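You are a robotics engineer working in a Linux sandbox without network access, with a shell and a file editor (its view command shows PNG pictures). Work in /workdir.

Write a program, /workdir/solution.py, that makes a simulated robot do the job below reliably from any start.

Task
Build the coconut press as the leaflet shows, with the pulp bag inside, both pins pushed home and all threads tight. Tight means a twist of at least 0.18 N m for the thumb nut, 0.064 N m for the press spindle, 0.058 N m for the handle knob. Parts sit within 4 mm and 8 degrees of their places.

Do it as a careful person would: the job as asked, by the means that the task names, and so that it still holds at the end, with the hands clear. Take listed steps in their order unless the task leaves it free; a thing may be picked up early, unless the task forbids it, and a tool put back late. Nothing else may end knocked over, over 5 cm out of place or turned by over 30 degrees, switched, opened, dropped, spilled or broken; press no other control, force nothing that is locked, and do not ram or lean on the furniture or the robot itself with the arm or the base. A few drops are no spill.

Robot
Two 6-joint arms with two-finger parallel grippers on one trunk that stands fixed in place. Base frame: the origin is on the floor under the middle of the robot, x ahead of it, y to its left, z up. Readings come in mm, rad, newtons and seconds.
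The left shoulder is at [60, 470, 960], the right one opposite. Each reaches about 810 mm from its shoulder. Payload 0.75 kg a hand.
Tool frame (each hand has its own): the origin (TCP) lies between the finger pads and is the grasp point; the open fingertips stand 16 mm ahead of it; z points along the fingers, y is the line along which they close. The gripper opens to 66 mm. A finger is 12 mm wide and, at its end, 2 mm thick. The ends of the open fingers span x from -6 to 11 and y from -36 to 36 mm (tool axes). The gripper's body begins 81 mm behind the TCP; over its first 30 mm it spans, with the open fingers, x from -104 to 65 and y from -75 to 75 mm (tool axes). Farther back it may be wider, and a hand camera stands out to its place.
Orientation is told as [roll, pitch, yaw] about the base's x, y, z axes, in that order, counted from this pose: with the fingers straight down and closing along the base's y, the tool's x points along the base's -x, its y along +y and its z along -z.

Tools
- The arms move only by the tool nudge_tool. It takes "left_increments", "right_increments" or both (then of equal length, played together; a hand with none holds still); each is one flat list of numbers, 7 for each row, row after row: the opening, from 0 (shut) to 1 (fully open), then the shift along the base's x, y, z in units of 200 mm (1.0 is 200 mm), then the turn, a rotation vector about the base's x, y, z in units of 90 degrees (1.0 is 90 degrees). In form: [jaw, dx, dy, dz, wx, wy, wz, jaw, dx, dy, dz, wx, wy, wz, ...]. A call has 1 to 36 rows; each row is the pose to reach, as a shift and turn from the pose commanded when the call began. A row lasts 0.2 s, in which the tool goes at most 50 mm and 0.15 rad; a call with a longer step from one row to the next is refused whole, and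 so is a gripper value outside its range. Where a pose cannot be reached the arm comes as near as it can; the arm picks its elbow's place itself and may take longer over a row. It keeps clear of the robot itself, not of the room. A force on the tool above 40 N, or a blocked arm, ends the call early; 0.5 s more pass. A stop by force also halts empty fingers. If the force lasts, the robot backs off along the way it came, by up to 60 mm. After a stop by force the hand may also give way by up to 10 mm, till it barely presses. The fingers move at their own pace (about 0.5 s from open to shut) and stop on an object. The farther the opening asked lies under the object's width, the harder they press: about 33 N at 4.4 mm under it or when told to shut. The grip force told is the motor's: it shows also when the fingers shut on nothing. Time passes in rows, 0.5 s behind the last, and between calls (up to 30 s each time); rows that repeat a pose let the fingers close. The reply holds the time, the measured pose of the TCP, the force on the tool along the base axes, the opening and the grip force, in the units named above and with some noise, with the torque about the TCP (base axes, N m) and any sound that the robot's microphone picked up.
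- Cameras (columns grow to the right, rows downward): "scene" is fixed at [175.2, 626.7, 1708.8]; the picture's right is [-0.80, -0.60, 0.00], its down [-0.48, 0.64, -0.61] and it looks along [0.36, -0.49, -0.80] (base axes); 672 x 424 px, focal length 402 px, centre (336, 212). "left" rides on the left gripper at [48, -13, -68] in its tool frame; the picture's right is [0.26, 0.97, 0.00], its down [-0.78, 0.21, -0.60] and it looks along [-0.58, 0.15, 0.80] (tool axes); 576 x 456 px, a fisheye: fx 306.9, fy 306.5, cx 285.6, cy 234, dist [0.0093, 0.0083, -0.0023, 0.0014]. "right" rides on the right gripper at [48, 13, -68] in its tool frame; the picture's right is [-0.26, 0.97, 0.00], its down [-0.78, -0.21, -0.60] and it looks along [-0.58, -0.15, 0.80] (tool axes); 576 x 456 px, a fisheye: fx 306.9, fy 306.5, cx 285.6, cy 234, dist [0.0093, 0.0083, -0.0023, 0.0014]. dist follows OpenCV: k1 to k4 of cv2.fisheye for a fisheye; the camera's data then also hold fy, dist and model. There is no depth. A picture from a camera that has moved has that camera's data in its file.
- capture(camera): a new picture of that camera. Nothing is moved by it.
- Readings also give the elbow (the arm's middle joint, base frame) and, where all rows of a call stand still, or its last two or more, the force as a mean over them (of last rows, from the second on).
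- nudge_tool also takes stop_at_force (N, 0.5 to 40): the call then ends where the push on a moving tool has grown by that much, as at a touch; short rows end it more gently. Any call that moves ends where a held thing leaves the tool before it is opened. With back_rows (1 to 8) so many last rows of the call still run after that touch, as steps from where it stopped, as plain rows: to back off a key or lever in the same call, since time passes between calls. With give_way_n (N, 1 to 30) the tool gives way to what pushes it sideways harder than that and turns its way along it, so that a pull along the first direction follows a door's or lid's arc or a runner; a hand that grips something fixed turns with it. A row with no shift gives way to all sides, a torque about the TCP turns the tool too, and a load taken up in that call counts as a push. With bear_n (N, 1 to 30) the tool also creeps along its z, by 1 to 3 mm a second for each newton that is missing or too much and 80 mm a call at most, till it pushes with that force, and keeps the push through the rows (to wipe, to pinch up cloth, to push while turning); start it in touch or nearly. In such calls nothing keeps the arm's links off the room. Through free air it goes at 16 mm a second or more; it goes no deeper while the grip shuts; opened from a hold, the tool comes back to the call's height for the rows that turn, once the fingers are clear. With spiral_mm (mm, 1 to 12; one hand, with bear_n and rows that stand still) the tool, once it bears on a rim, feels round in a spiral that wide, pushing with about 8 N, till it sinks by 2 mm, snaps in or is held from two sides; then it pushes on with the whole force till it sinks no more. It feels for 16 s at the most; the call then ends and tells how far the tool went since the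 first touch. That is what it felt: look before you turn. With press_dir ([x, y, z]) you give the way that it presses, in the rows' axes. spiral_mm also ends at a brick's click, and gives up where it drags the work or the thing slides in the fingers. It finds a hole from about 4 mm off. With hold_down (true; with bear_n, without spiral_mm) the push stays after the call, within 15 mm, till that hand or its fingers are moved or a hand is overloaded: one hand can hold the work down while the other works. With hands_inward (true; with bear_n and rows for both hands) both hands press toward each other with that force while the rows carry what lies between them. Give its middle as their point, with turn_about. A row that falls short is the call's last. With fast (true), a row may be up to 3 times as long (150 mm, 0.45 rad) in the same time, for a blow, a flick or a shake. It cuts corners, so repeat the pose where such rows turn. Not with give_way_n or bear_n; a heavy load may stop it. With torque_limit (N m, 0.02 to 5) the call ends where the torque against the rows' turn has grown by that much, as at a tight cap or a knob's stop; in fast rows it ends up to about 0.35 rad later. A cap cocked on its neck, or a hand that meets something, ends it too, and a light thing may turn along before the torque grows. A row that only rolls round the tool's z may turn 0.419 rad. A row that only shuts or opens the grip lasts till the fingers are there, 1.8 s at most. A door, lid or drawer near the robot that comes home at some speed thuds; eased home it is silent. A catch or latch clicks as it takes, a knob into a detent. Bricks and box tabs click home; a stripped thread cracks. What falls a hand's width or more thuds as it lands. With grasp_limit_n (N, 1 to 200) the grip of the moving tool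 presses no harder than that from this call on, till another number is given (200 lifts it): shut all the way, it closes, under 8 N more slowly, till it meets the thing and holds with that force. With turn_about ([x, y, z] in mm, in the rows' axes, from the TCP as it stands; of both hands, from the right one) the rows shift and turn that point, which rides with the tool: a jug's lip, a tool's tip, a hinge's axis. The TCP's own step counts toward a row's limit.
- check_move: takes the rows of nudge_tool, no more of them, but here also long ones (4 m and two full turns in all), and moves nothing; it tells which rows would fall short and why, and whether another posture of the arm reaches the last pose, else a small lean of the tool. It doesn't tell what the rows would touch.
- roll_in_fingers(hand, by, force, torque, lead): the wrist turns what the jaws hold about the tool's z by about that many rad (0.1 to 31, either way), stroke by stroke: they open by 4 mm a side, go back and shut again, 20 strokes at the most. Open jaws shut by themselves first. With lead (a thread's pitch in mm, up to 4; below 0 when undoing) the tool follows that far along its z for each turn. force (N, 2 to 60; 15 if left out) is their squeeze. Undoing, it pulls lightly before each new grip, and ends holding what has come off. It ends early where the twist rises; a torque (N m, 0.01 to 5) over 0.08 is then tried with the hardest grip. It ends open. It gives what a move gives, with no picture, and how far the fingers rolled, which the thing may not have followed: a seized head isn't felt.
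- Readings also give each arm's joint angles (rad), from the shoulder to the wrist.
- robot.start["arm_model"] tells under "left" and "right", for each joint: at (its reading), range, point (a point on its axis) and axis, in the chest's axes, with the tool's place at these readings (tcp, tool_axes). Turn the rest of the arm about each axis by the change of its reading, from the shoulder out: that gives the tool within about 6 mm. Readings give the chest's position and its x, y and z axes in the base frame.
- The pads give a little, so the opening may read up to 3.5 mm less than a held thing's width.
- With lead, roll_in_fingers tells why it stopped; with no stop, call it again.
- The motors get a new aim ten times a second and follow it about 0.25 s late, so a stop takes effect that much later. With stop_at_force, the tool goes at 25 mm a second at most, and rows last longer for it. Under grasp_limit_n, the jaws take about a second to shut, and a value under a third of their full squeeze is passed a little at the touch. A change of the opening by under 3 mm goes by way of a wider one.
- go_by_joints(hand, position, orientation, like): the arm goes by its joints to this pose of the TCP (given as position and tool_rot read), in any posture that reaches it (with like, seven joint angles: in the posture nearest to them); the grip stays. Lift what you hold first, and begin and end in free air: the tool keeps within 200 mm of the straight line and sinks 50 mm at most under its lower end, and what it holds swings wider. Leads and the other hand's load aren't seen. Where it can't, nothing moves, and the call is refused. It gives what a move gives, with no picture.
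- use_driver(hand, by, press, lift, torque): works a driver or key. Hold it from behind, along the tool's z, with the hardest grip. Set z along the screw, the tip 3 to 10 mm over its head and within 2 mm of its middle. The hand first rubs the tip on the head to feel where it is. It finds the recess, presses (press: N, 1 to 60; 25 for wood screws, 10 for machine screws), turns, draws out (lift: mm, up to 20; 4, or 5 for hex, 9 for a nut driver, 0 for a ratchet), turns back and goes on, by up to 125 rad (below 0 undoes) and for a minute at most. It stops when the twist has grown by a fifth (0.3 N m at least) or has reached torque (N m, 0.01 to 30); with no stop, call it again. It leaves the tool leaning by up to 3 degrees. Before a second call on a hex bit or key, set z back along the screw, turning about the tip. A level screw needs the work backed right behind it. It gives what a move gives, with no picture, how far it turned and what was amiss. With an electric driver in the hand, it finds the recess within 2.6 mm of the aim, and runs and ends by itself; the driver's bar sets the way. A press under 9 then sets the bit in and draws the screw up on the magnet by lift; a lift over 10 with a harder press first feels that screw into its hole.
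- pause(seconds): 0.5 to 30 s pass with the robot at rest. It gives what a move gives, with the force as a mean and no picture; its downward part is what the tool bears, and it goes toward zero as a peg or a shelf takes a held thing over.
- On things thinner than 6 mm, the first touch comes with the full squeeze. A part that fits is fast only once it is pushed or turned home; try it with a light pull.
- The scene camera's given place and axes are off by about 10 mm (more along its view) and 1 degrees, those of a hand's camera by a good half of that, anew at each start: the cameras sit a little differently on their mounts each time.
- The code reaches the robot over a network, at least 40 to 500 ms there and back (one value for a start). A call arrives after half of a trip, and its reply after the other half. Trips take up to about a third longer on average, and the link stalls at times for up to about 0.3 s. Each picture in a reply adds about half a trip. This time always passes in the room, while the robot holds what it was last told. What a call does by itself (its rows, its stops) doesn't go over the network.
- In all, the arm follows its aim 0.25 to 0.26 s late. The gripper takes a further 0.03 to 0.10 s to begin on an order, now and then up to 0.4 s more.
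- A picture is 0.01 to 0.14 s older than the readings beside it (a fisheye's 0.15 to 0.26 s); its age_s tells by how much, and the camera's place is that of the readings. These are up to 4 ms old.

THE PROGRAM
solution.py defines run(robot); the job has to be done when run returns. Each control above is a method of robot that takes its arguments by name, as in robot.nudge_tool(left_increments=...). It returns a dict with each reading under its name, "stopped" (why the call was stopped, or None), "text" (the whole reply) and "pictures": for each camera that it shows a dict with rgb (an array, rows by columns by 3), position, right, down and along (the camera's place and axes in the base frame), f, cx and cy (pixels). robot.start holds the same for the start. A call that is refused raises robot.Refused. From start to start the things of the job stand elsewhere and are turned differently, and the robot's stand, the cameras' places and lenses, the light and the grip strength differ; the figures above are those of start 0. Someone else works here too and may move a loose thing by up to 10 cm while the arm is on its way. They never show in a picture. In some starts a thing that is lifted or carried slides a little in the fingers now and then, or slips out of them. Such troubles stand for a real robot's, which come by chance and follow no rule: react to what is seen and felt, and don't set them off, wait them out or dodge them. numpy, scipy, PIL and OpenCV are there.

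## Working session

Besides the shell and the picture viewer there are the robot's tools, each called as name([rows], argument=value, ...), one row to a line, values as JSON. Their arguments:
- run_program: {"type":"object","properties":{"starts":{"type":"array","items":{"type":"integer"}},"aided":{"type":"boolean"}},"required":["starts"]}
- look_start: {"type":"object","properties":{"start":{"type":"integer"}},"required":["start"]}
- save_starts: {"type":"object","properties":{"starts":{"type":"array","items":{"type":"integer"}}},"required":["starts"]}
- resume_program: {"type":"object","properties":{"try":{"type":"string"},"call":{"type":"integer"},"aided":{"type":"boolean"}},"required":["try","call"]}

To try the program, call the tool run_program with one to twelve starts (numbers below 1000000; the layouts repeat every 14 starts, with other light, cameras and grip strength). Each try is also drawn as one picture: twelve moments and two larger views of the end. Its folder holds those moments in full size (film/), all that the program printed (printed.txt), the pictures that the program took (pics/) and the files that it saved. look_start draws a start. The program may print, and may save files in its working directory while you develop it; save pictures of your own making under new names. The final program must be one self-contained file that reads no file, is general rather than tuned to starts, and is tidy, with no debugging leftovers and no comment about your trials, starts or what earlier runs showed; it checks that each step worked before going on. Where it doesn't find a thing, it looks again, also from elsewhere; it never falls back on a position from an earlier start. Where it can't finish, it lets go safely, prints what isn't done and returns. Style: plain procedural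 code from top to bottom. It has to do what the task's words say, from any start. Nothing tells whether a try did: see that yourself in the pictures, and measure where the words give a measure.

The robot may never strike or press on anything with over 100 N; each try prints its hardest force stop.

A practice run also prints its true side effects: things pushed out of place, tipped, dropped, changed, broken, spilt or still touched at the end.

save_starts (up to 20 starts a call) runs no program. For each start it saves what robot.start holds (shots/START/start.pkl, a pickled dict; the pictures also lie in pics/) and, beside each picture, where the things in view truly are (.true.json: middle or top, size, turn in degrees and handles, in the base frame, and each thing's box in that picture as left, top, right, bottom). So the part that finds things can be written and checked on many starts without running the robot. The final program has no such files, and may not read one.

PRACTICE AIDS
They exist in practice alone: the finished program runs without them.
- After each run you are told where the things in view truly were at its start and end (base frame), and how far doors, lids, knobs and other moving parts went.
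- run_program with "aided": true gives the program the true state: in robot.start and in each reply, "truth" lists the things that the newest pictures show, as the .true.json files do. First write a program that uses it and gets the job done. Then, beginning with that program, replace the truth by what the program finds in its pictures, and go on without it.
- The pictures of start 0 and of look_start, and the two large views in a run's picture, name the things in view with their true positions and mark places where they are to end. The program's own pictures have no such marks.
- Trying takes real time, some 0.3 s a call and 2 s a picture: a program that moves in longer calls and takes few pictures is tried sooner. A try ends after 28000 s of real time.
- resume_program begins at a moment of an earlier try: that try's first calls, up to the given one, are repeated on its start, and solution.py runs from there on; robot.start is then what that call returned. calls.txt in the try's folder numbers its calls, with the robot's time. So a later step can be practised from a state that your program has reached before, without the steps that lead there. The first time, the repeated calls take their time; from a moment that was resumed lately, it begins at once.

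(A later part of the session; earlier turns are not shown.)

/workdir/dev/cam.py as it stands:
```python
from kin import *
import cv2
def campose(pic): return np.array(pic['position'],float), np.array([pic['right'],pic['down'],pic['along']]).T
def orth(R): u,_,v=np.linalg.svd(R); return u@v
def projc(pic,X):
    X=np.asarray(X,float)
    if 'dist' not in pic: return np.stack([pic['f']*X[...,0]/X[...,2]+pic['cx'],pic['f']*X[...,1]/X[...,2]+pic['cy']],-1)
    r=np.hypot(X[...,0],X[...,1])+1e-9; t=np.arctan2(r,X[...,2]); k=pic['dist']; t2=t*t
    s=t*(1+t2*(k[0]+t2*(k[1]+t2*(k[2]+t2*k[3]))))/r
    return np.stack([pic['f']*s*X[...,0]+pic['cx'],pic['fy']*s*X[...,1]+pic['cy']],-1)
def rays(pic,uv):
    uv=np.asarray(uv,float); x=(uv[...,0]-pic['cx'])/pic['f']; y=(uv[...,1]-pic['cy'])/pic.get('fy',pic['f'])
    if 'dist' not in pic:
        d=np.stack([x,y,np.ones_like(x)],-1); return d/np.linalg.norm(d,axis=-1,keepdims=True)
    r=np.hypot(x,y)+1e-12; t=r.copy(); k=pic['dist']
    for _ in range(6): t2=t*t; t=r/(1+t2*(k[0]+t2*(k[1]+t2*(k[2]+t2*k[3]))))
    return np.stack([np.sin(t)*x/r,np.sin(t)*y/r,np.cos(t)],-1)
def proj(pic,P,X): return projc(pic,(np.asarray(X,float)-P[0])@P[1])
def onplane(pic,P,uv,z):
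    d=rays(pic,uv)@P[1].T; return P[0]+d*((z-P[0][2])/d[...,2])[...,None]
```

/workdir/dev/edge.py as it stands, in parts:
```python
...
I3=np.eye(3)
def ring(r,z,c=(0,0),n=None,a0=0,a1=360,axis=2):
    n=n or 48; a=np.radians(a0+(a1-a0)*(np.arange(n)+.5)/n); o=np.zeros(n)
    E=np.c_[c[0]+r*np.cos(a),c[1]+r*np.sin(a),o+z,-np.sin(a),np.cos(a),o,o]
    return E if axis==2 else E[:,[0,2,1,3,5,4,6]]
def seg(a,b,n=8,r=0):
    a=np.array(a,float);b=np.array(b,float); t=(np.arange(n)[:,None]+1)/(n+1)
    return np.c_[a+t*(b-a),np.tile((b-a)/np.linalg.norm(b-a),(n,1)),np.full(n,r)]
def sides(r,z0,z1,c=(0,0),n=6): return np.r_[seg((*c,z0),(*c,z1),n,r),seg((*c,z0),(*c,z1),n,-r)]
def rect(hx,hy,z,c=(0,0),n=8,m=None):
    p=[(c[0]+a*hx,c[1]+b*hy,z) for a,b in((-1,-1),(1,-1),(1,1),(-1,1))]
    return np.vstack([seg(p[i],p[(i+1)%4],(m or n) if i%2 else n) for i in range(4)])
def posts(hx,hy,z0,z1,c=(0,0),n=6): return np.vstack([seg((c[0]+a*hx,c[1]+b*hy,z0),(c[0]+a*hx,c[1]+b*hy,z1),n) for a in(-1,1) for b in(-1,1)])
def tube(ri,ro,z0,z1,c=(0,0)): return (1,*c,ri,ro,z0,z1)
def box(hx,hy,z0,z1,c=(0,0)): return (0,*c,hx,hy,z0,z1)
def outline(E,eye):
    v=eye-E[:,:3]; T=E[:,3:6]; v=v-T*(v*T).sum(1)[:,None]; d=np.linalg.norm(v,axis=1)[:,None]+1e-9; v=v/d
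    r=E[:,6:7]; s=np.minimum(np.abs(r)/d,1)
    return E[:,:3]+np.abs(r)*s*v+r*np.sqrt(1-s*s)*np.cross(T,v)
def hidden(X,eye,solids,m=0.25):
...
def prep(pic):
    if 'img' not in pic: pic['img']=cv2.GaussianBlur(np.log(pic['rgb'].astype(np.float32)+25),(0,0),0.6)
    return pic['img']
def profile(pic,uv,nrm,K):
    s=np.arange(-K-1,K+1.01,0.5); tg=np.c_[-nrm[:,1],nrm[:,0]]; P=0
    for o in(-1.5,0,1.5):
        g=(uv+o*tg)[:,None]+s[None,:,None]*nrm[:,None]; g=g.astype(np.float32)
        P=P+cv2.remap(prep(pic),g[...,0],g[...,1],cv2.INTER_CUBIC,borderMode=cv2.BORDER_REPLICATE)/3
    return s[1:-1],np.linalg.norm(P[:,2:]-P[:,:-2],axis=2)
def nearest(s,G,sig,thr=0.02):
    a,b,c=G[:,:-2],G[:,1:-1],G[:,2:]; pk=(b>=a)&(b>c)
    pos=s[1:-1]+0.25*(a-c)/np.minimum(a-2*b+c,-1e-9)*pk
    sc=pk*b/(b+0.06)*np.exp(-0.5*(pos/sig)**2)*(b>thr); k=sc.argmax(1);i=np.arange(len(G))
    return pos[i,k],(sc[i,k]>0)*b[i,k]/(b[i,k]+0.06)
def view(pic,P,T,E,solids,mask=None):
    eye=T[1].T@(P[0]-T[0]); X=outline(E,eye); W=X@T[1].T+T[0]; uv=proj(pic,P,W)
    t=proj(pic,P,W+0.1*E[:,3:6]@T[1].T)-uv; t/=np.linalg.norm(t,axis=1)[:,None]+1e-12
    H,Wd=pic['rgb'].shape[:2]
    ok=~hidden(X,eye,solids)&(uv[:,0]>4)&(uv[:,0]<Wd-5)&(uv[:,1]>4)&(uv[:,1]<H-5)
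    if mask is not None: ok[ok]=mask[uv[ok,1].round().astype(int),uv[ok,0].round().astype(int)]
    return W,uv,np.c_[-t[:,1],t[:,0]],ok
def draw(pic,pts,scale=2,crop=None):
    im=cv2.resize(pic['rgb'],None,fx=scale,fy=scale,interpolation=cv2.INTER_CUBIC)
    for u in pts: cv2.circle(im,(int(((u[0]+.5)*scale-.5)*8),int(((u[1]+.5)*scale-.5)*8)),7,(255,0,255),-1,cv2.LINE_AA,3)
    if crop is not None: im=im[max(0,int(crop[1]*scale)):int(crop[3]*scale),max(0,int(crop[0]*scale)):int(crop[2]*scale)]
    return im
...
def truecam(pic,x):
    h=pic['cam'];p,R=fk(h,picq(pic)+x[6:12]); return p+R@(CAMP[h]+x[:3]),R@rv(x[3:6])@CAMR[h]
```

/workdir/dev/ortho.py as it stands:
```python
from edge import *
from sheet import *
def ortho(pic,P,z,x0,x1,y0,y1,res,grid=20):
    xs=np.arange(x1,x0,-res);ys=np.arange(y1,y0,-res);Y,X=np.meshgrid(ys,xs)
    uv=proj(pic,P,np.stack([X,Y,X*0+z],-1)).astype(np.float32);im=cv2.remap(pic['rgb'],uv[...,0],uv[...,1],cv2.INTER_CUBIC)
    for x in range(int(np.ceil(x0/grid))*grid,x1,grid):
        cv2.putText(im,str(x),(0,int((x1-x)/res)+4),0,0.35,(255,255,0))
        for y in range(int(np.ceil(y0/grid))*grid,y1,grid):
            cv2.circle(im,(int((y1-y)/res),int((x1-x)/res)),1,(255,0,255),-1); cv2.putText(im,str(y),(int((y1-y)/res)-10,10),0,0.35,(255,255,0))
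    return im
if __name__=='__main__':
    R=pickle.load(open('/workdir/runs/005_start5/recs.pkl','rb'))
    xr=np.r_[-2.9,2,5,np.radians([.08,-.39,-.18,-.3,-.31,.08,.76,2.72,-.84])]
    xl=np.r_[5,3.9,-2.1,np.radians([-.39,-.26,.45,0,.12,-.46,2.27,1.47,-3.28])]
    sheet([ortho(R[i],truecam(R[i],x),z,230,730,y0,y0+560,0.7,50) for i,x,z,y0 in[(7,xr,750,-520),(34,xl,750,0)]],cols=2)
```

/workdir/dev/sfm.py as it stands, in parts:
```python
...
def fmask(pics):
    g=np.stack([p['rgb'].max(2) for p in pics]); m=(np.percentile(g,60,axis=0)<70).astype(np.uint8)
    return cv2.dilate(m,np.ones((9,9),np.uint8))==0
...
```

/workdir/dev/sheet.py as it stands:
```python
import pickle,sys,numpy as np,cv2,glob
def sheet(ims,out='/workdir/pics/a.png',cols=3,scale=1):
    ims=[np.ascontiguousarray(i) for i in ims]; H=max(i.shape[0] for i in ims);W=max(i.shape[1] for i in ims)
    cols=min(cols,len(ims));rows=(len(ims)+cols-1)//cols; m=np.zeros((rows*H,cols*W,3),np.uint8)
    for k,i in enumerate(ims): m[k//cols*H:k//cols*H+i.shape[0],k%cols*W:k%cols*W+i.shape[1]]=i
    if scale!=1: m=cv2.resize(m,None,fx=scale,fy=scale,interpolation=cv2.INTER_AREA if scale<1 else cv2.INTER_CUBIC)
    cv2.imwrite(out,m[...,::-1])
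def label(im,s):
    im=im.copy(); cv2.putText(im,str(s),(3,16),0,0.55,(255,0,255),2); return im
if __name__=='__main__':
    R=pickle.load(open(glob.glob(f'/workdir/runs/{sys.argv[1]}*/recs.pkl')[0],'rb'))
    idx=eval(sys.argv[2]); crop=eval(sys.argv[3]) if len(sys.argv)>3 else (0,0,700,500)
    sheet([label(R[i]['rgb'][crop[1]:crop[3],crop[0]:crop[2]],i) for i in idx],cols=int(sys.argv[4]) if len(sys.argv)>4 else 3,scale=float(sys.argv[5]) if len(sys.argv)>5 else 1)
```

View /workdir/pics/a.png

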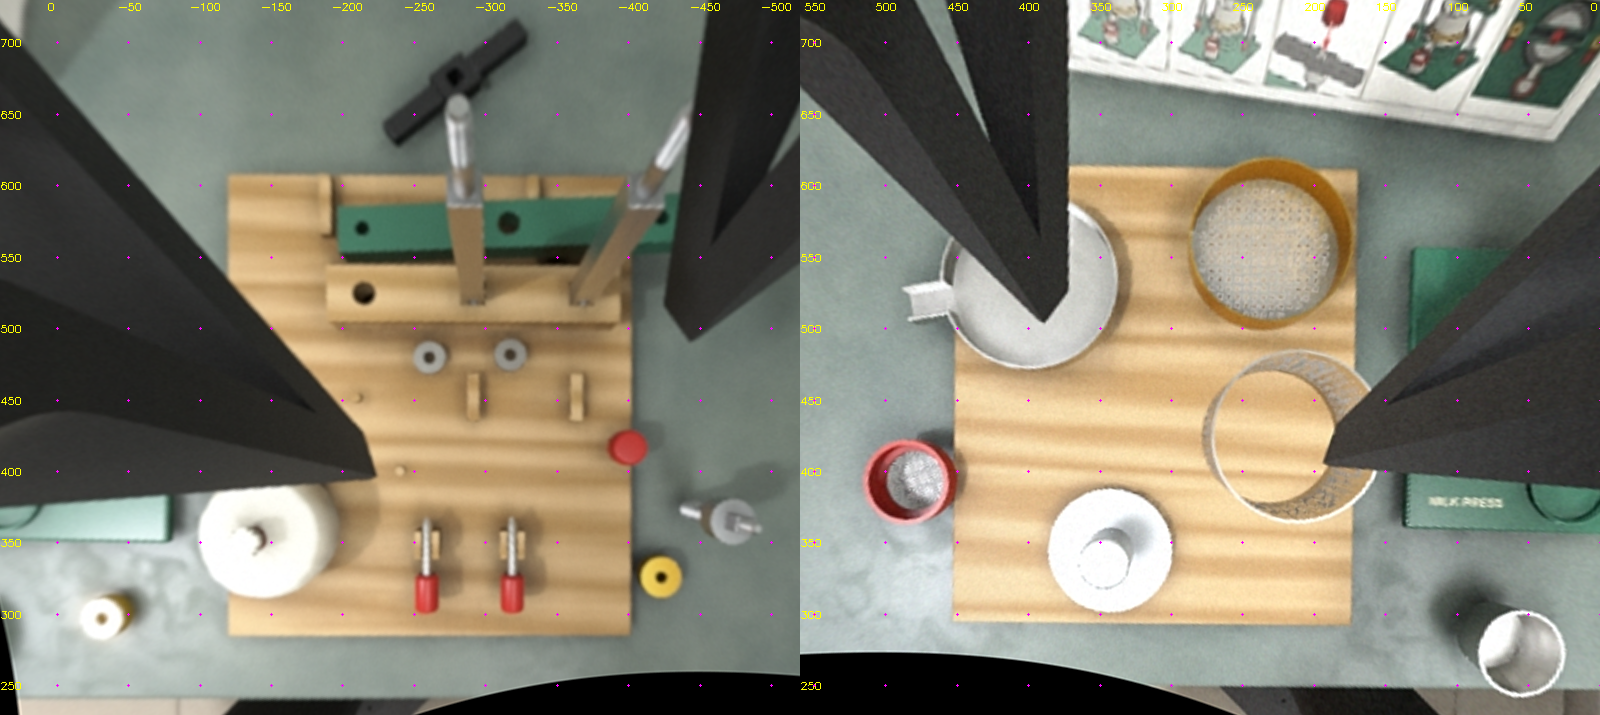

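```bash
cd /workdir/dev; cat >> edge.py <<'E'
def jac(pic,P,W,o):
    """pixel shift per world twist (shift, turn about o) of points W"""
    X=(W-P[0])@P[1]; u=projc(pic,X)
    D=np.stack([(projc(pic,X+0.01*P[1][k])-u)/0.01 for k in range(3)],-1)
    return np.concatenate([D,np.cross((W-o)[:,None],D)],-1)
def omaps(pic,sig):
    key=('om',sig)
    if key not in pic:
        g=cv2.GaussianBlur(prep(pic),(0,0),0.7); gx=cv2.Sobel(g,-1,1,0,scale=1/8);gy=cv2.Sobel(g,-1,0,1,scale=1/8)
        xx,xy,yy=[cv2.transform(a*b,np.ones((1,3))) for a,b in((gx,gx),(gx,gy),(gy,gy))]
        M=[]
        for k in range(8):
            c,s=float(np.cos(k*np.pi/8)),float(np.sin(k*np.pi/8)); m=np.sqrt(np.maximum(c*c*xx+2*c*s*xy+s*s*yy,0)); M.append(m/(m+0.05))
        out=np.zeros((8,g.shape[0]+2,g.shape[1]+2),np.float32)
        for k in range(8): out[k,1:-1,1:-1]=cv2.GaussianBlur(M[k]-M[(k+4)%8],(0,0),sig)
        pic[key]=out
    return pic[key]
def search(pic,uv,nrm,J,cov,mask=None,step=3.,nsig=2.7):
    k=np.linspace(0,len(uv)-1,min(len(uv),160)).astype(int);uv,nrm,J=uv[k],nrm[k],J[k]
    L=np.linalg.cholesky(cov); A=np.einsum('na,nak->nk',nrm,J)@L
    _,s,Vt=np.linalg.svd(A/np.sqrt(len(A)),full_matrices=False)
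    while np.prod(2*np.floor(nsig*s/step)+1)>60000: step*=1.15
    ax=[np.arange(-n,n+1)*step/v for v,n in zip(s,np.floor(nsig*s/step))]
    Z=np.stack(np.meshgrid(*ax),-1).reshape(-1,6); Z=Z[(Z**2).sum(1)<(nsig+.8)**2]
    D=Z@Vt@L.T; U=(uv+1.5).astype(np.float32)+(D.astype(np.float32)@J.reshape(-1,6).T.astype(np.float32)).reshape(len(D),-1,2)
    M=omaps(pic,1.5); b=np.round(np.arctan2(nrm[:,1],nrm[:,0])*8/np.pi).astype(int)%8
    if mask is not None: M=M*np.pad(mask,1)
    S=M[b,np.clip(U[...,1],0,M.shape[1]-1).astype(int),np.clip(U[...,0],0,M.shape[2]-1).astype(int)].mean(1)
    i=(S*(1-0.01*(Z**2).sum(1))).argmax(); return D[i],S[i]
def moved(T,d,o): R=rv(d[3:]); return o+R@(T[0]-o)+d[:3],R@T[1]
def align(pic,P,T,model,cov,o,mask=None,sigs=(4,2.5,1.5,1,1),step=3.):
    E,solids=model; W,uv,nrm,ok=view(pic,P,T,E,solids,mask)
    if ok.sum()<12: return None
    d,S=search(pic,uv[ok],nrm[ok],jac(pic,P,W[ok],o),cov,mask,step); Ci=np.linalg.inv(cov)
    for sig in sigs:
        W,uv,nrm,ok=view(pic,P,moved(T,d,o),E,solids,mask);W,uv,nrm=W[ok],uv[ok],nrm[ok]
        if len(W)<12: return None
        r,w=nearest(*profile(pic,uv,nrm,int(2.5*sig)),sig*1.3); A=np.einsum('na,nak->nk',nrm,jac(pic,P,W,o)); e=np.zeros(6)
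        for _ in range(4):
            v=w/(1+((r-A@e)/(0.6*sig))**2)/sig**2; H=A.T@(A*v[:,None]); e=np.linalg.solve(H+Ci,A.T@(v*r)-Ci@d)
        d=d+e
    return dict(d=d,H=H,S=S,n=len(r),inl=np.mean((np.abs(r-A@e)<0.8)&(w>0)),uv=uv,T=moved(T,d,o))
E
cat > models0.py <<'E'
from edge import *
D=dict(pz=8,sx=92,sy=38,sh=16,sz=52,ch=9.5,pr=63,pi=60,pf=66,pb=57,ped=42,ry=-50,ro=30,ri=28,rz=12,hx=112,y0=-97,hz=30,hr=4.5,
 bx=160,by=140,kx=65,ky=-28,khx=15,khy=100,kz=32,
 cs=150,cr=4,cupo=27,cupi=25.5,cupf=2,svo=28,svi=24,pano=58,pani=56.5,panf=2,spw=11,spz=16,spl=86,dio=52.5,dii=51,dif=4,bao=47,bai=45,
 bagr=39.5,bagz=28,nr=8,disr=42,disz=6,bos=15,wo=11,wi=4.5,nuo=14,nui=4,nuz=14,kr=12,kh=18,phl=22,psr=3,bh=4.5,bc=7,hw=8,hl=12,hh=6,
 spr=6,cor=16,co0=45,co1=65,sq=5,sq1=77,tr=4,t1=90)
def base(d):
    E=[rect(d['hx'],(99-d['y0'])/2-d.get('yb',0)/2,d['pz'],(0,(99+d['y0'])/2-d.get('yb',0)/2),24),ring(d['pr'],71,(0,d['sy']),64,-72,252),ring(d['pi'],71,(0,d['sy']),64,-72,252),ring(d['pi'],d['pf'],(0,d['sy']),32,-72,252),ring(d['pr'],d['pb'],(0,d['sy']),32),ring(d['ped'],d['pz'],(0,d['sy']),32),ring(d['ro'],d['rz'],(0,d['ry']),32),ring(d['ri'],d['rz'],(0,d['ry']),32)]
    S=[tube(0,d['pr'],d['pb'],d['pf'],(0,d['sy'])),tube(d['pi'],d['pr'],d['pf']-1,71,(0,d['sy'])),tube(0,d['ped'],0,d['pf'],(0,d['sy']))]
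    for s in(-1,1):
        c=(s*d['sx'],d['sy']);E+=[rect(d['sh'],d['sh'],d['sz'],c),rect(d['ch'],d['ch'],d['sz'],c,5),posts(d['sh'],d['sh'],d['pz'],d['sz'],c),ring(d['hr'],d['sy']-d['sh'],(s*d['sx'],d['hz']),12,axis=1)];S.append(box(d['sh'],d['sh'],0,d['sz'],c))
    return np.vstack(E),S
def lboard(d): return rect(d['bx'],d['by'],10,n=40),[]
def rboard(d): return np.vstack([rect(d['bx'],d['by'],10,n=40),rect(d['khx'],d['khy'],d['kz'],(d['kx'],d['ky']),4,20)]),[box(d['khx'],d['khy'],0,d['kz'],(d['kx'],d['ky']))]
def column(d): return np.vstack([posts(7,7,30,d['cs'],n=14),rect(7,7,d['cs'],n=4),sides(d['cr'],d['cs'],175)]),[box(7,7,0,d['cs']),tube(0,d['cr'],100,179)]
def pot(o,i,h,f):
    return np.vstack([ring(o,h,n=64),ring(i,h,n=64),ring(i,f,n=32),ring(o,0,n=32),sides(o,0,h)]),[tube(i,o,0,h)]+([tube(0,o,-1,f)] if f else [])
def cup(d): return pot(d['cupo'],d['cupi'],32,d['cupf'])
def sieve(d): return np.vstack([ring(d['svo'],25),ring(d['svi'],25)]),[]
def dish(d): return pot(d['dio'],d['dii'],26,d['dif'])
def barrel(d): return pot(d['bao'],d['bai'],70,0)
def pan(d):
    E,S=pot(d['pano'],d['pani'],18,d['panf']); E=E[(E[:,1]>0)|(np.abs(E[:,0])>12)]
    return np.vstack([E]+[seg((s*d['spw'],-58,d['spz']),(s*d['spw'],-86,d['spz'])) for s in(-1,1)]+[seg((-9,-d['spl'],d['panf']),(9,-d['spl'],d['panf']))]),S
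def bag(d): return np.vstack([ring(d['bagr'],d['bagz']),ring(d['nr'],54,n=16)]),[tube(0,38,0,d['bagz'])]
def disc(d): return np.vstack([ring(d['disr'],d['disz']),ring(d['bos'],40),ring(d['bos'],d['disz'],n=24),sides(d['bos'],d['disz'],40)]),[tube(0,d['bos'],0,40),tube(0,d['disr'],0,d['disz'])]
def washer(d): return np.vstack([ring(d['wo'],6,n=32),ring(d['wi'],6,n=16),ring(d['wo'],0,n=16)]),[tube(0,d['wo'],0,6)]
def nut(d): return np.vstack([ring(d['nuo'],d['nuz'],n=32),ring(d['nui'],d['nuz'],n=16),ring(d['nuo'],0,n=24)]),[tube(0,d['nuo'],0,d['nuz'])]
def pin(d): return np.vstack([sides(8,61-d['phl']+1,60,n=8),sides(d['psr'],6,38,n=10),ring(8,61,n=24),ring(8,61-d['phl'],n=24)]),[tube(0,8,61-d['phl'],61),tube(0,d['psr'],0,50)]
def bar(d): return np.vstack([rect(111,15,18,n=30,m=5),rect(111,15,0,n=20,m=4),ring(d['bh'],18,(-92,0),16),ring(d['bh'],18,(92,0),16),ring(d['bc'],18,n=24)]),[box(111,15,0,18)]
def handle(d):
    E=np.vstack([rect(60,d['hw'],z,n=24,m=4) for z in(0,12)]);E=E[np.abs(E[:,0])>14]
    return np.vstack([E,rect(d['hh'],d['hh'],12,n=4)]+[seg((-10,s*d['hl'],z),(10,s*d['hl'],z),4) for s in(-1,1) for z in (0,12)]),[box(60,d['hw'],0,12),box(12,12,0,12)]
NAMES={'press base':base,'square column':column,'locking pin':pin,'thick washer':washer,'milk cup':cup,'little sieve':sieve,'spouted pan':pan,'drain dish':dish,'perforated barrel':barrel,'pulp bag':bag,'pressure disc':disc,'cross bar':bar,'turning handle':handle,'thumb nut':nut}
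def truthpose(t):
    R=rz(np.radians(t['yaw']));c=np.array(t['centre'],float)
    if t['name']=='locking pin': R=ry(-np.pi/2)
    return c-R@[0,-14*(t['name']=='spouted pan'),t['size'][2]/2],R
def things(s):
    import json;seen={}
    for c in ['scene','right','left']:
        for t in json.load(open(f'/workdir/shots/{s}/pics/000_{c}.true.json'))['things']: seen[(t['name'],tuple(t['centre']))]=t
    return list(seen.values())
E
cat > dims.py <<'E'
from models0 import *
from sheet import *
import sfm,json,os
np.set_printoptions(precision=2,suppress=True,linewidth=200)
D['yb']=0.
if os.path.exists('D.json'): D.update(json.load(open('D.json')))
s=int(sys.argv[1])
R=pickle.load(open(f'/workdir/runs/005_start{s}/recs.pkl','rb')); pics=R[4:27]+R[32:54]
mask={h:sfm.fmask([p for p in pics if p['cam']==h]) for h in SH}
if s==5: pics+=pickle.load(open(f'/workdir/runs/006_start{s}/recs.pkl','rb'))[:42]
TH=[t for t in things(s) if t['tilt'] in(0,90)]
objs=[[NAMES[t['name']],truthpose(t),np.array([.4,.4,.2,1e-4,1e-4,.005])] for t in TH]
c=np.max([t['centre'] for t in TH if t['name']=='square column'],0)
objs+=[[rboard,(np.array([c[0]-65,c[1]+30,740]),I3),np.array([5,5,.01,1e-4,1e-4,1e-4])],[lboard,(np.array([c[0]-65,c[1]+610,740]),I3),np.array([5,5,.01,1e-4,1e-4,1e-4])]]
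def world():
    Es=[];S=[]
    for f,T,_ in objs:
        if f in(base,rboard,lboard,dish,pan,cup,sieve,pin,disc,washer):
            E,so=f(D);Es.append(np.c_[E[:,:3]@T[1].T+T[0],E[:,3:6]@T[1].T,E[:,6]])
    return np.vstack(Es),[]
PR=np.r_[4,4,6,[.012]*3,.012,.012,.012,.035,.035,.035]
def camJ(pic,x,o):
    P=truecam(pic,x);J=[]
    for k in range(12):
        Q=truecam(pic,x+np.eye(12)[k]*1e-4); w=lg(Q[1]@P[1].T)/1e-4; J.append(np.r_[(Q[0]-P[0])/1e-4+np.cross(w,o-P[0]),w])
    return P,-np.array(J).T
X={}
for h in SH:
    x=np.zeros(12);C=np.diag(PR**2)
    for p in [p for p in pics if p['cam']==h][:22]:
        o=np.array(p['position']);P,J=camJ(p,x,o);N=np.diag([1,1,1,.004,.004,.004])**2
        cov=J@C@J.T+N; a=align(p,P,(np.zeros(3),I3),world(),cov,o,mask[h])
        if a is None: continue
        K=C@J.T@np.linalg.inv(cov); x=x+K@a['d']; C=C-K@(cov-np.linalg.inv(a['H']*0.2+np.linalg.inv(cov)))@K.T
        p.pop(('om',1.5))
    X[h]=x;print(h,x[:3],np.degrees(x[3:]))
keys=list(D);nd=len(keys);no=len(objs);n=24+nd+6*no+6*len(pics)
z=np.zeros(n);z[:12]=X['left'];z[12:24]=X['right'];D0=dict(D)
pr=np.r_[PR,PR,[3]*nd,np.concatenate([o[2] for o in objs]),np.tile([1,1,1,.004,.004,.004],len(pics))]
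for sig in(4,3,2,1.5,1.2,1,1,1):
    for i,k in enumerate(keys): D[k]=D0[k]+z[24+i]
    M={}
    for f,_,_ in objs:
        E,S=f(D);dE={}
        for i,k in enumerate(keys):
            E2=f({**D,k:D[k]+.01})[0]
            if E2.shape==E.shape and np.abs(E2-E).max()>0: dE[i]=E2
        M[f]=E,S,dE
    H=np.diag(1/pr**2);b=-z/pr**2;res=[]
    Ts=[moved(T,z[24+nd+6*j:][:6],T[0]) for j,(f,T,_) in enumerate(objs)]
    for ip,p in enumerate(pics):
        k0=12*(p['cam']=='right');o=np.array(p['position']);P,Jc=camJ(p,z[k0:k0+12],o);kp=24+nd+6*no+6*ip;P=moved(P,z[kp:kp+6],o);p['P']=P;p['uv']=[]
        for j,(f,_,_) in enumerate(objs):
            E,S,dE=M[f];T=Ts[j];W,uv,nrm,ok=view(p,P,T,E,S,mask[p['cam']])
            for j2,(f2,_,_) in enumerate(objs):
                if j2!=j and ok.any(): ok[ok]=~hidden((W[ok]-Ts[j2][0])@Ts[j2][1],(P[0]-Ts[j2][0])@Ts[j2][1],M[f2][1])
            if ok.sum()<5: continue
            W,uv,nrm=W[ok],uv[ok],nrm[ok];p['uv']+=list(uv)
            r,w=nearest(*profile(p,uv,nrm,int(2.5*sig)),sig*1.3);A=np.einsum('na,nak->nk',nrm,jac(p,P,W,o));Ao=np.c_[A[:,:3],np.cross(W-T[0],A[:,:3])]
            eye=T[1].T@(P[0]-T[0]);cols=[((outline(E2[ok],eye)@T[1].T+T[0]-W)*A[:,:3]).sum(1)/.01 for E2 in dE.values()]
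            B=np.column_stack([A@Jc,-A,Ao]+cols);ix=np.r_[k0:k0+12,kp:kp+6,24+nd+6*j:24+nd+6*j+6,[24+i for i in dE]].astype(int)
            v=w/(1+(r/(0.6*sig))**2)/sig**2*np.minimum(1,(170/np.linalg.norm(W-P[0],axis=1))**3);H[np.ix_(ix,ix)]+=B.T@(B*v[:,None]);b[ix]+=B.T@(v*r);res+=list(np.abs(r[w>0]))
    z+=np.linalg.solve(H,b)
print(np.median(res));sd=np.sqrt(np.diag(np.linalg.inv(H)))
print(' '.join('%s=%.1f'%(k,D[k]) for i,k in enumerate(keys) if sd[24+i]<2))
for k in(0,12):print(z[k:k+3],np.degrees(z[k+3:k+12]))
print('boards',z[24+nd+6*no-12:][[0,1,6,7]])
Z=z[24+nd+6*no:].reshape(-1,6);print('nuis',Z[:,:3].std(0),np.degrees(Z[:,3:].std(0)))
json.dump(D,open(f'D{s}.json','w'))
for p in pics:p.pop('img',0)
pickle.dump((pics,z[:24]),open(f'fit{s}.pkl','wb'))
if s==5: sheet([label(draw(pics[i],pics[i]['uv'],1.5,(60,0,450,300)),i) for i in (9,45,54,57,64,79,80,81,48)])
E
export OMP_NUM_THREADS=1; time python3 dims.py 5
```

```text
left [ 4.23  4.34 -0.36] [-0.35 -0.14  0.31 -1.18 -0.27 -0.1   2.54  1.18 -3.74]
right [-3.52  1.01  4.92] [ 0.07 -0.2  -0.11 -0.64  0.7  -1.17  0.34  2.34 -1.09]
0.5197849301621318
pz=10.2 sx=92.1 sy=36.1 sh=15.7 sz=53.1 ch=8.8 pr=62.7 pi=60.5 pf=66.0 pb=57.1 ped=41.6 ry=-52.8 ro=29.7 ri=27.9 rz=12.5 hx=111.4 y0=-98.4 hz=34.4 hr=4.2 bx=158.3 by=140.5 kx=69.1 ky=-28.1 khx=18.6 khy=97.7 kz=32.7 cs=149.7 cr=3.8 cupo=27.2 cupi=27.0 cupf=1.3 svo=28.2 svi=25.0 pano=58.0 pani=57.9 panf=1.4 spw=11.5 spz=13.6 spl=86.1 dio=51.6 dii=51.7 dif=3.9 bao=47.4 bai=45.7 bagr=40.2 bagz=30.2 nr=8.6 disr=42.2 disz=7.1 bos=15.4 wo=10.9 wi=3.4 phl=22.3 psr=2.8 hw=7.2 hl=11.6 hh=4.9 yb=0.9
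[ 5.14  4.06 -1.1 ] [-0.34 -0.26  0.31 -1.03 -0.   -0.44  2.45  1.48 -3.74]
[-4.51  1.47  3.83] [ 0.2  -0.05 -0.21 -0.74  0.81 -1.11  0.53  2.4  -1.21]
boards [-4.17 -0.11 -3.35  0.51]
nuis [0.38 0.64 0.51] [0.14 0.11 0.12]
real	0m22.722s
user	0m22.039s
sys	0m0.634s
```

View /workdir/pics/a.png

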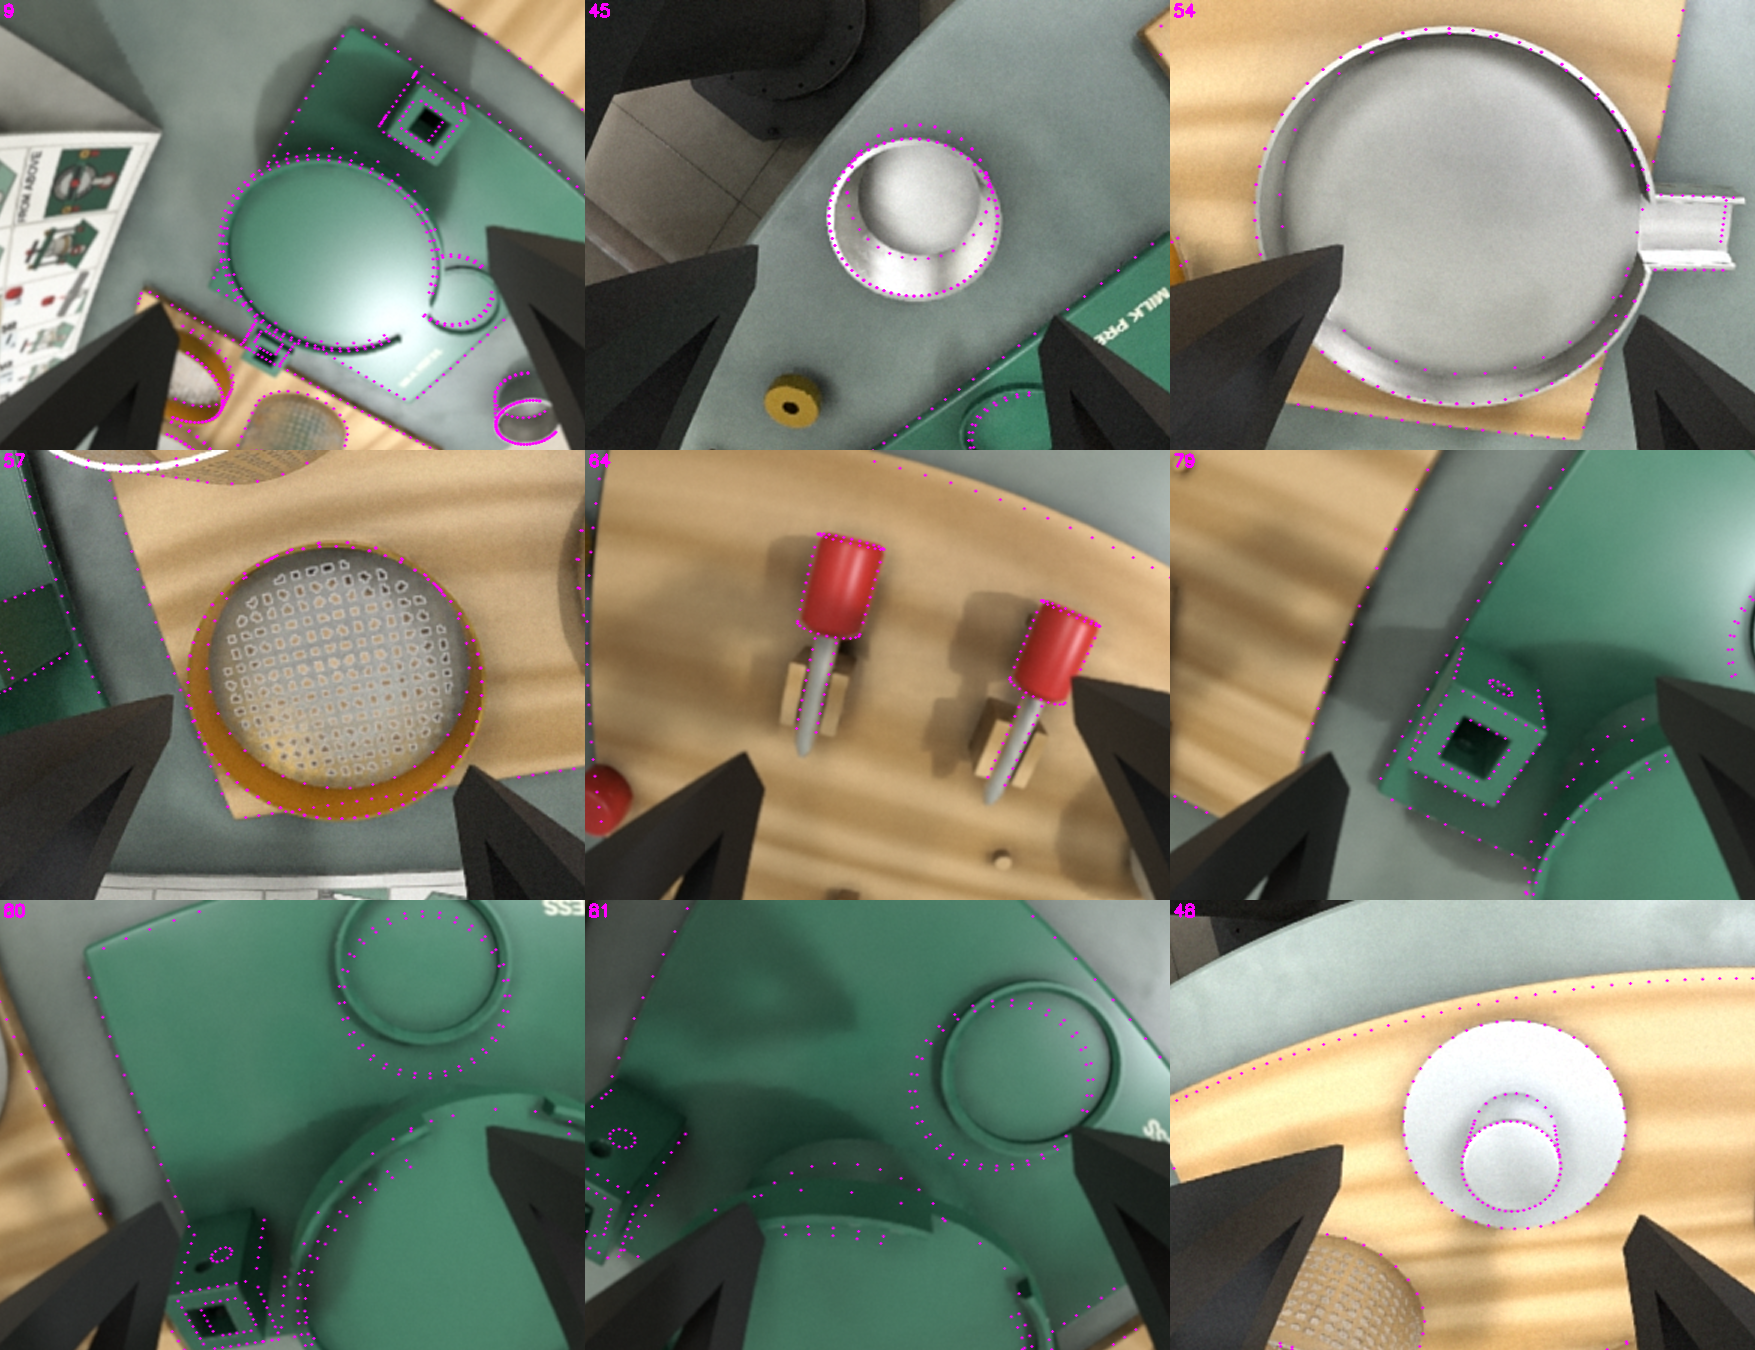

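```bash
cd /workdir/dev; export OMP_NUM_THREADS=1; python3 - <<'E'
from ortho import *
pics,z=pickle.load(open('fit5.pkl','rb'))
sheet([ortho(pics[i],pics[i]['P'],zz,x0,x0+w,y0,y0+w,w/560,g) for i,zz,x0,y0,w,g in[(3,750,270,-450,380,20),(25,750,270,130,380,20),(83,750,340,-100,250,20),(80,811,420,-100,190,10),(80,793,420,-100,190,10),(82,793,420,-100,190,10)]])
E
```

```text
(no output)
```

View /workdir/pics/a.png

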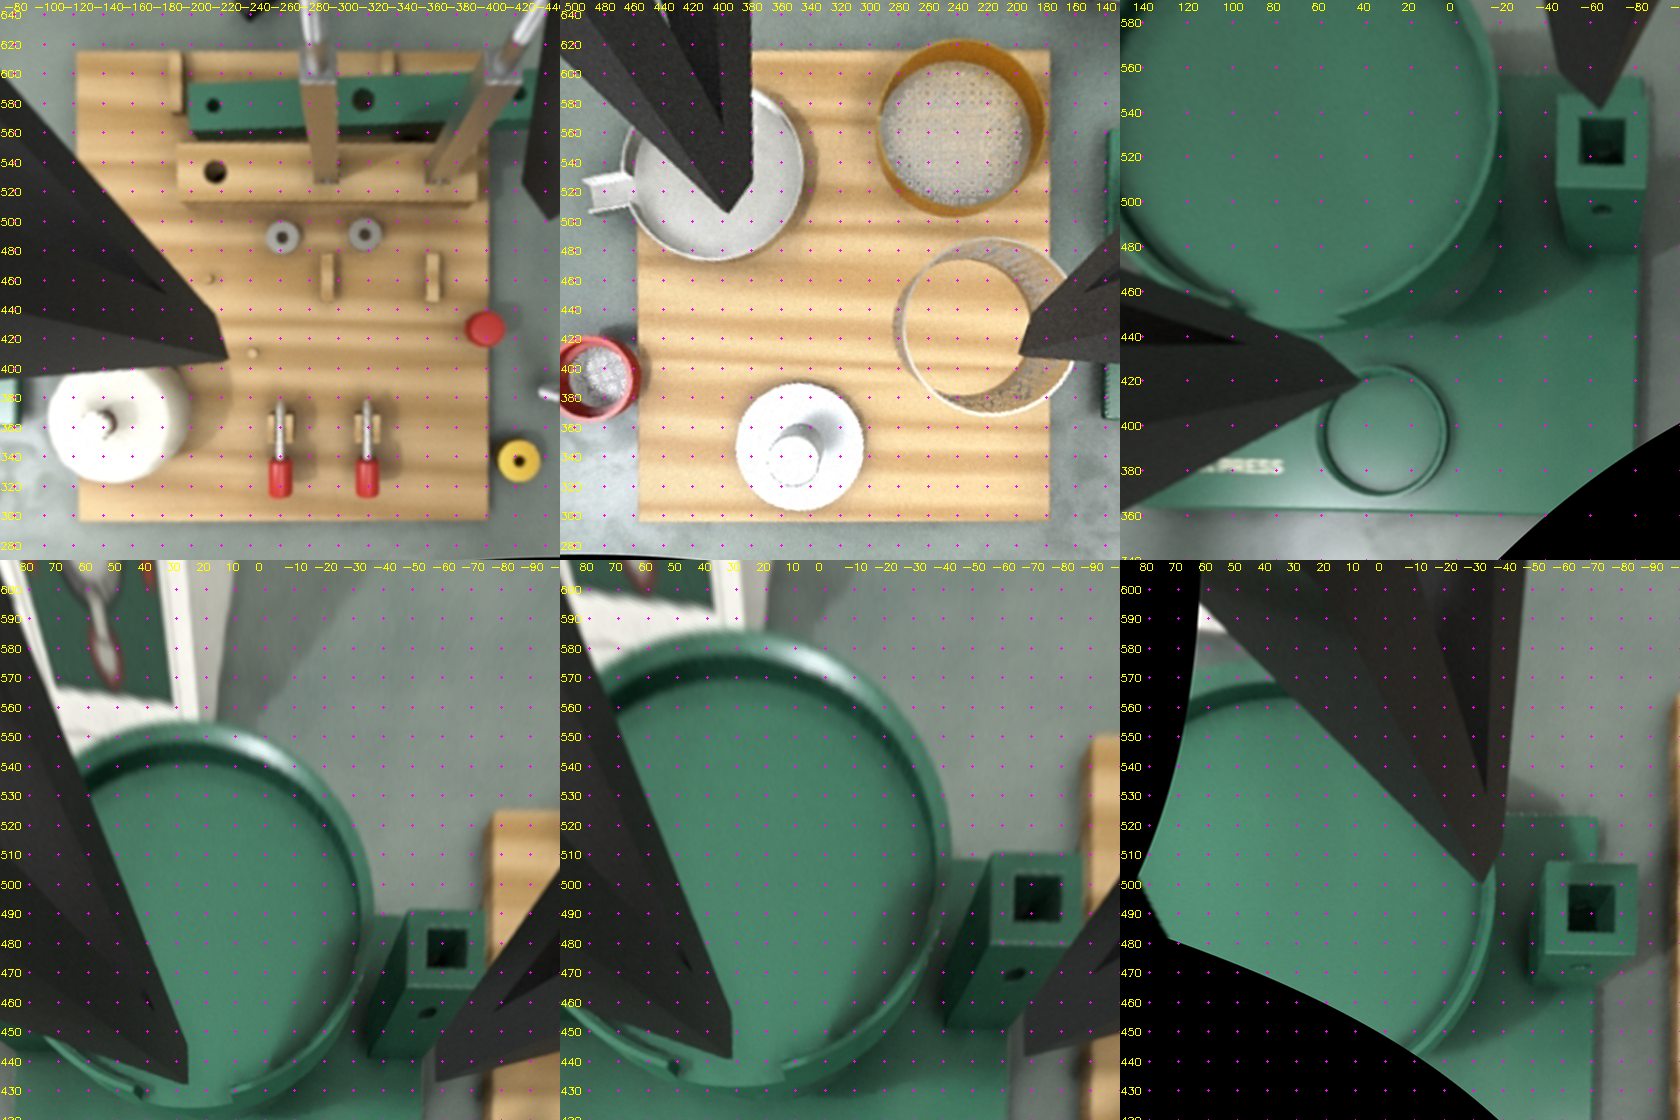

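```bash
cd /workdir/dev; export OMP_NUM_THREADS=1; python3 - <<'E'
import json
D=json.load(open('D5.json'));D.update(ry=-63,ro=29,ri=26,ped=50,sy=35,sh=15.5,sz=52,pz=9,pr=63.5,pi=60.5,pf=64,pb=54,hx=112,y0=-99,yb=0,bx=160,by=140,kx=70,khx=18,khy=98,cupo=27,cupi=25,pano=58.3,pani=56.5,dio=52.5,dii=51,hz=31,hr=3.7,cb=23.5,pnb=55,dib=50)
json.dump(D,open('D.json','w'))
s=open('models0.py').read()
s=s.replace("def pot(o,i,h,f):","def pot(o,i,h,f,b=None):").replace("ring(i,f,n=32),ring(o,0,n=32),sides(o,0,h)]),[tube(i,o,0,h)]+([tube(0,o,-1,f)] if f else [])","ring(b or i,f,n=32)]+([] if f else [ring(o,0,n=32),sides(o,0,h)])),[tube(i,o,h/2 if f else 0,h)]")
s=s.replace("d['cupf'])","d['cupf'],d['cb'])").replace("d['dif'])","d['dif'],d['dib'])").replace("18,d['panf'])","18,d['panf'],d['pnb'])")
open('models0.py','w').write(s)
s=open('dims.py').read()
s=s.replace("c[0]-65","c[0]-70").replace("N=np.diag([1,1,1,.004,.004,.004])**2","N=np.diag([2,2,2,.008,.008,.008])**2").replace("np.tile([1,1,1,.004,.004,.004],len(pics))","np.tile([3,3,3,.015,.015,.015],len(pics))")
s=s.replace("for sig in(4,3,2,1.5,1.2,1,1,1):","""for ip,p in enumerate(pics):
    o=np.array(p['position']);a=align(p,truecam(p,X[p['cam']]),(np.zeros(3),I3),world(),np.diag([2,2,2,.01,.01,.01])**2,o,mask[p['cam']],step=2,sigs=(2,1.5,1,1));p.pop(('om',1.5),0)
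    if a: z[24+nd+6*no+6*ip:][:6]=-a['d']
for sig in(2.5,2,2,1.5,1.2,1,1,1,.8,.8):""")
open('dims.py','w').write(s)
E
python3 dims.py 5; python3 dims.py 3
```

```text
left [ 4.89  4.26 -2.87] [-0.35 -0.23  0.3  -1.1   0.12 -0.28  2.56  1.21 -3.84]
right [-3.83  1.02  1.67] [ 0.13 -0.09 -0.22 -0.75  1.26 -1.4   0.56  2.38 -1.13]
0.39998434484004974
pz=10.8 sx=92.5 sy=34.3 sh=15.8 sz=52.5 ch=7.9 pr=63.4 pi=60.2 pf=65.7 pb=57.4 ped=50.0 ry=-62.7 ro=29.0 ri=26.0 rz=12.6 hx=111.3 y0=-98.9 hz=35.0 hr=2.3 bx=159.8 by=140.0 kx=70.5 ky=-28.3 khx=18.6 khy=97.1 kz=32.2 cs=149.0 cr=3.8 cupo=28.1 cupi=25.9 cupf=2.5 svo=28.2 svi=24.9 pano=58.3 pani=56.5 panf=0.5 spw=11.4 spz=13.3 spl=87.5 dio=51.4 dii=51.4 dif=3.9 bao=47.3 bai=45.7 bagr=39.7 bagz=31.8 nr=8.3 disr=42.2 disz=7.1 bos=15.6 wo=10.9 wi=3.4 phl=22.2 psr=2.7 hw=7.1 hl=11.7 hh=4.9 yb=0.8 cb=23.4 pnb=55.4 dib=51.7
[ 4.85  3.76 -0.91] [-0.35 -0.18  0.32 -1.02  0.05 -0.53  2.43  1.54 -3.76]
[-4.15  1.37  2.92] [ 0.14 -0.08 -0.2  -0.76  1.1  -1.27  0.52  2.37 -1.19]
boards [-0.32  0.07 -0.35  0.07]
nuis [1.14 1.44 1.12] [0.19 0.25 0.16]
left [-0.46  1.08  1.68] [ 0.31  0.09  0.04  0.54  0.27 -0.69 -1.77  1.03 -0.67]
right [-0.36  1.88 -2.06] [-0.07 -0.28  0.09 -0.54 -1.09  1.85  2.36 -2.52  1.96]
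0.4236666262149811
pz=11.2 sx=92.4 sy=33.7 sh=15.7 sz=52.1 ch=8.4 pr=63.0 pi=60.2 pf=65.7 pb=54.3 ped=49.9 ry=-62.8 ro=29.1 ri=25.8 rz=12.4 hx=111.3 y0=-99.1 hz=31.4 hr=3.7 bx=160.0 by=140.2 kx=70.5 ky=-28.6 khx=18.1 khy=96.9 kz=32.2 cs=150.5 cr=3.8 cupo=27.1 cupi=27.1 cupf=2.0 svo=28.1 svi=24.9 pano=58.2 pani=58.2 panf=2.3 spw=11.6 spz=14.7 spl=85.8 dio=51.5 dii=51.5 dif=4.1 bao=46.8 bai=46.8 bagr=39.9 bagz=32.6 nr=8.0 wo=10.7 wi=3.4 phl=22.2 psr=2.8 hw=7.0 hl=11.7 hh=5.3 yb=0.9 cb=23.4 pnb=57.8 dib=51.9
[-0.52  0.93 -0.52] [ 0.28  0.1   0.06  0.54  0.33 -0.46 -1.77  0.72 -0.69]
[-0.09  2.14 -0.65] [-0.01 -0.38  0.16 -0.54 -0.92  1.35  2.38 -1.98  1.83]
boards [-0.3   0.14 -0.6   0.43]
nuis [1.24 1.41 1.03] [0.17 0.23 0.09]
```

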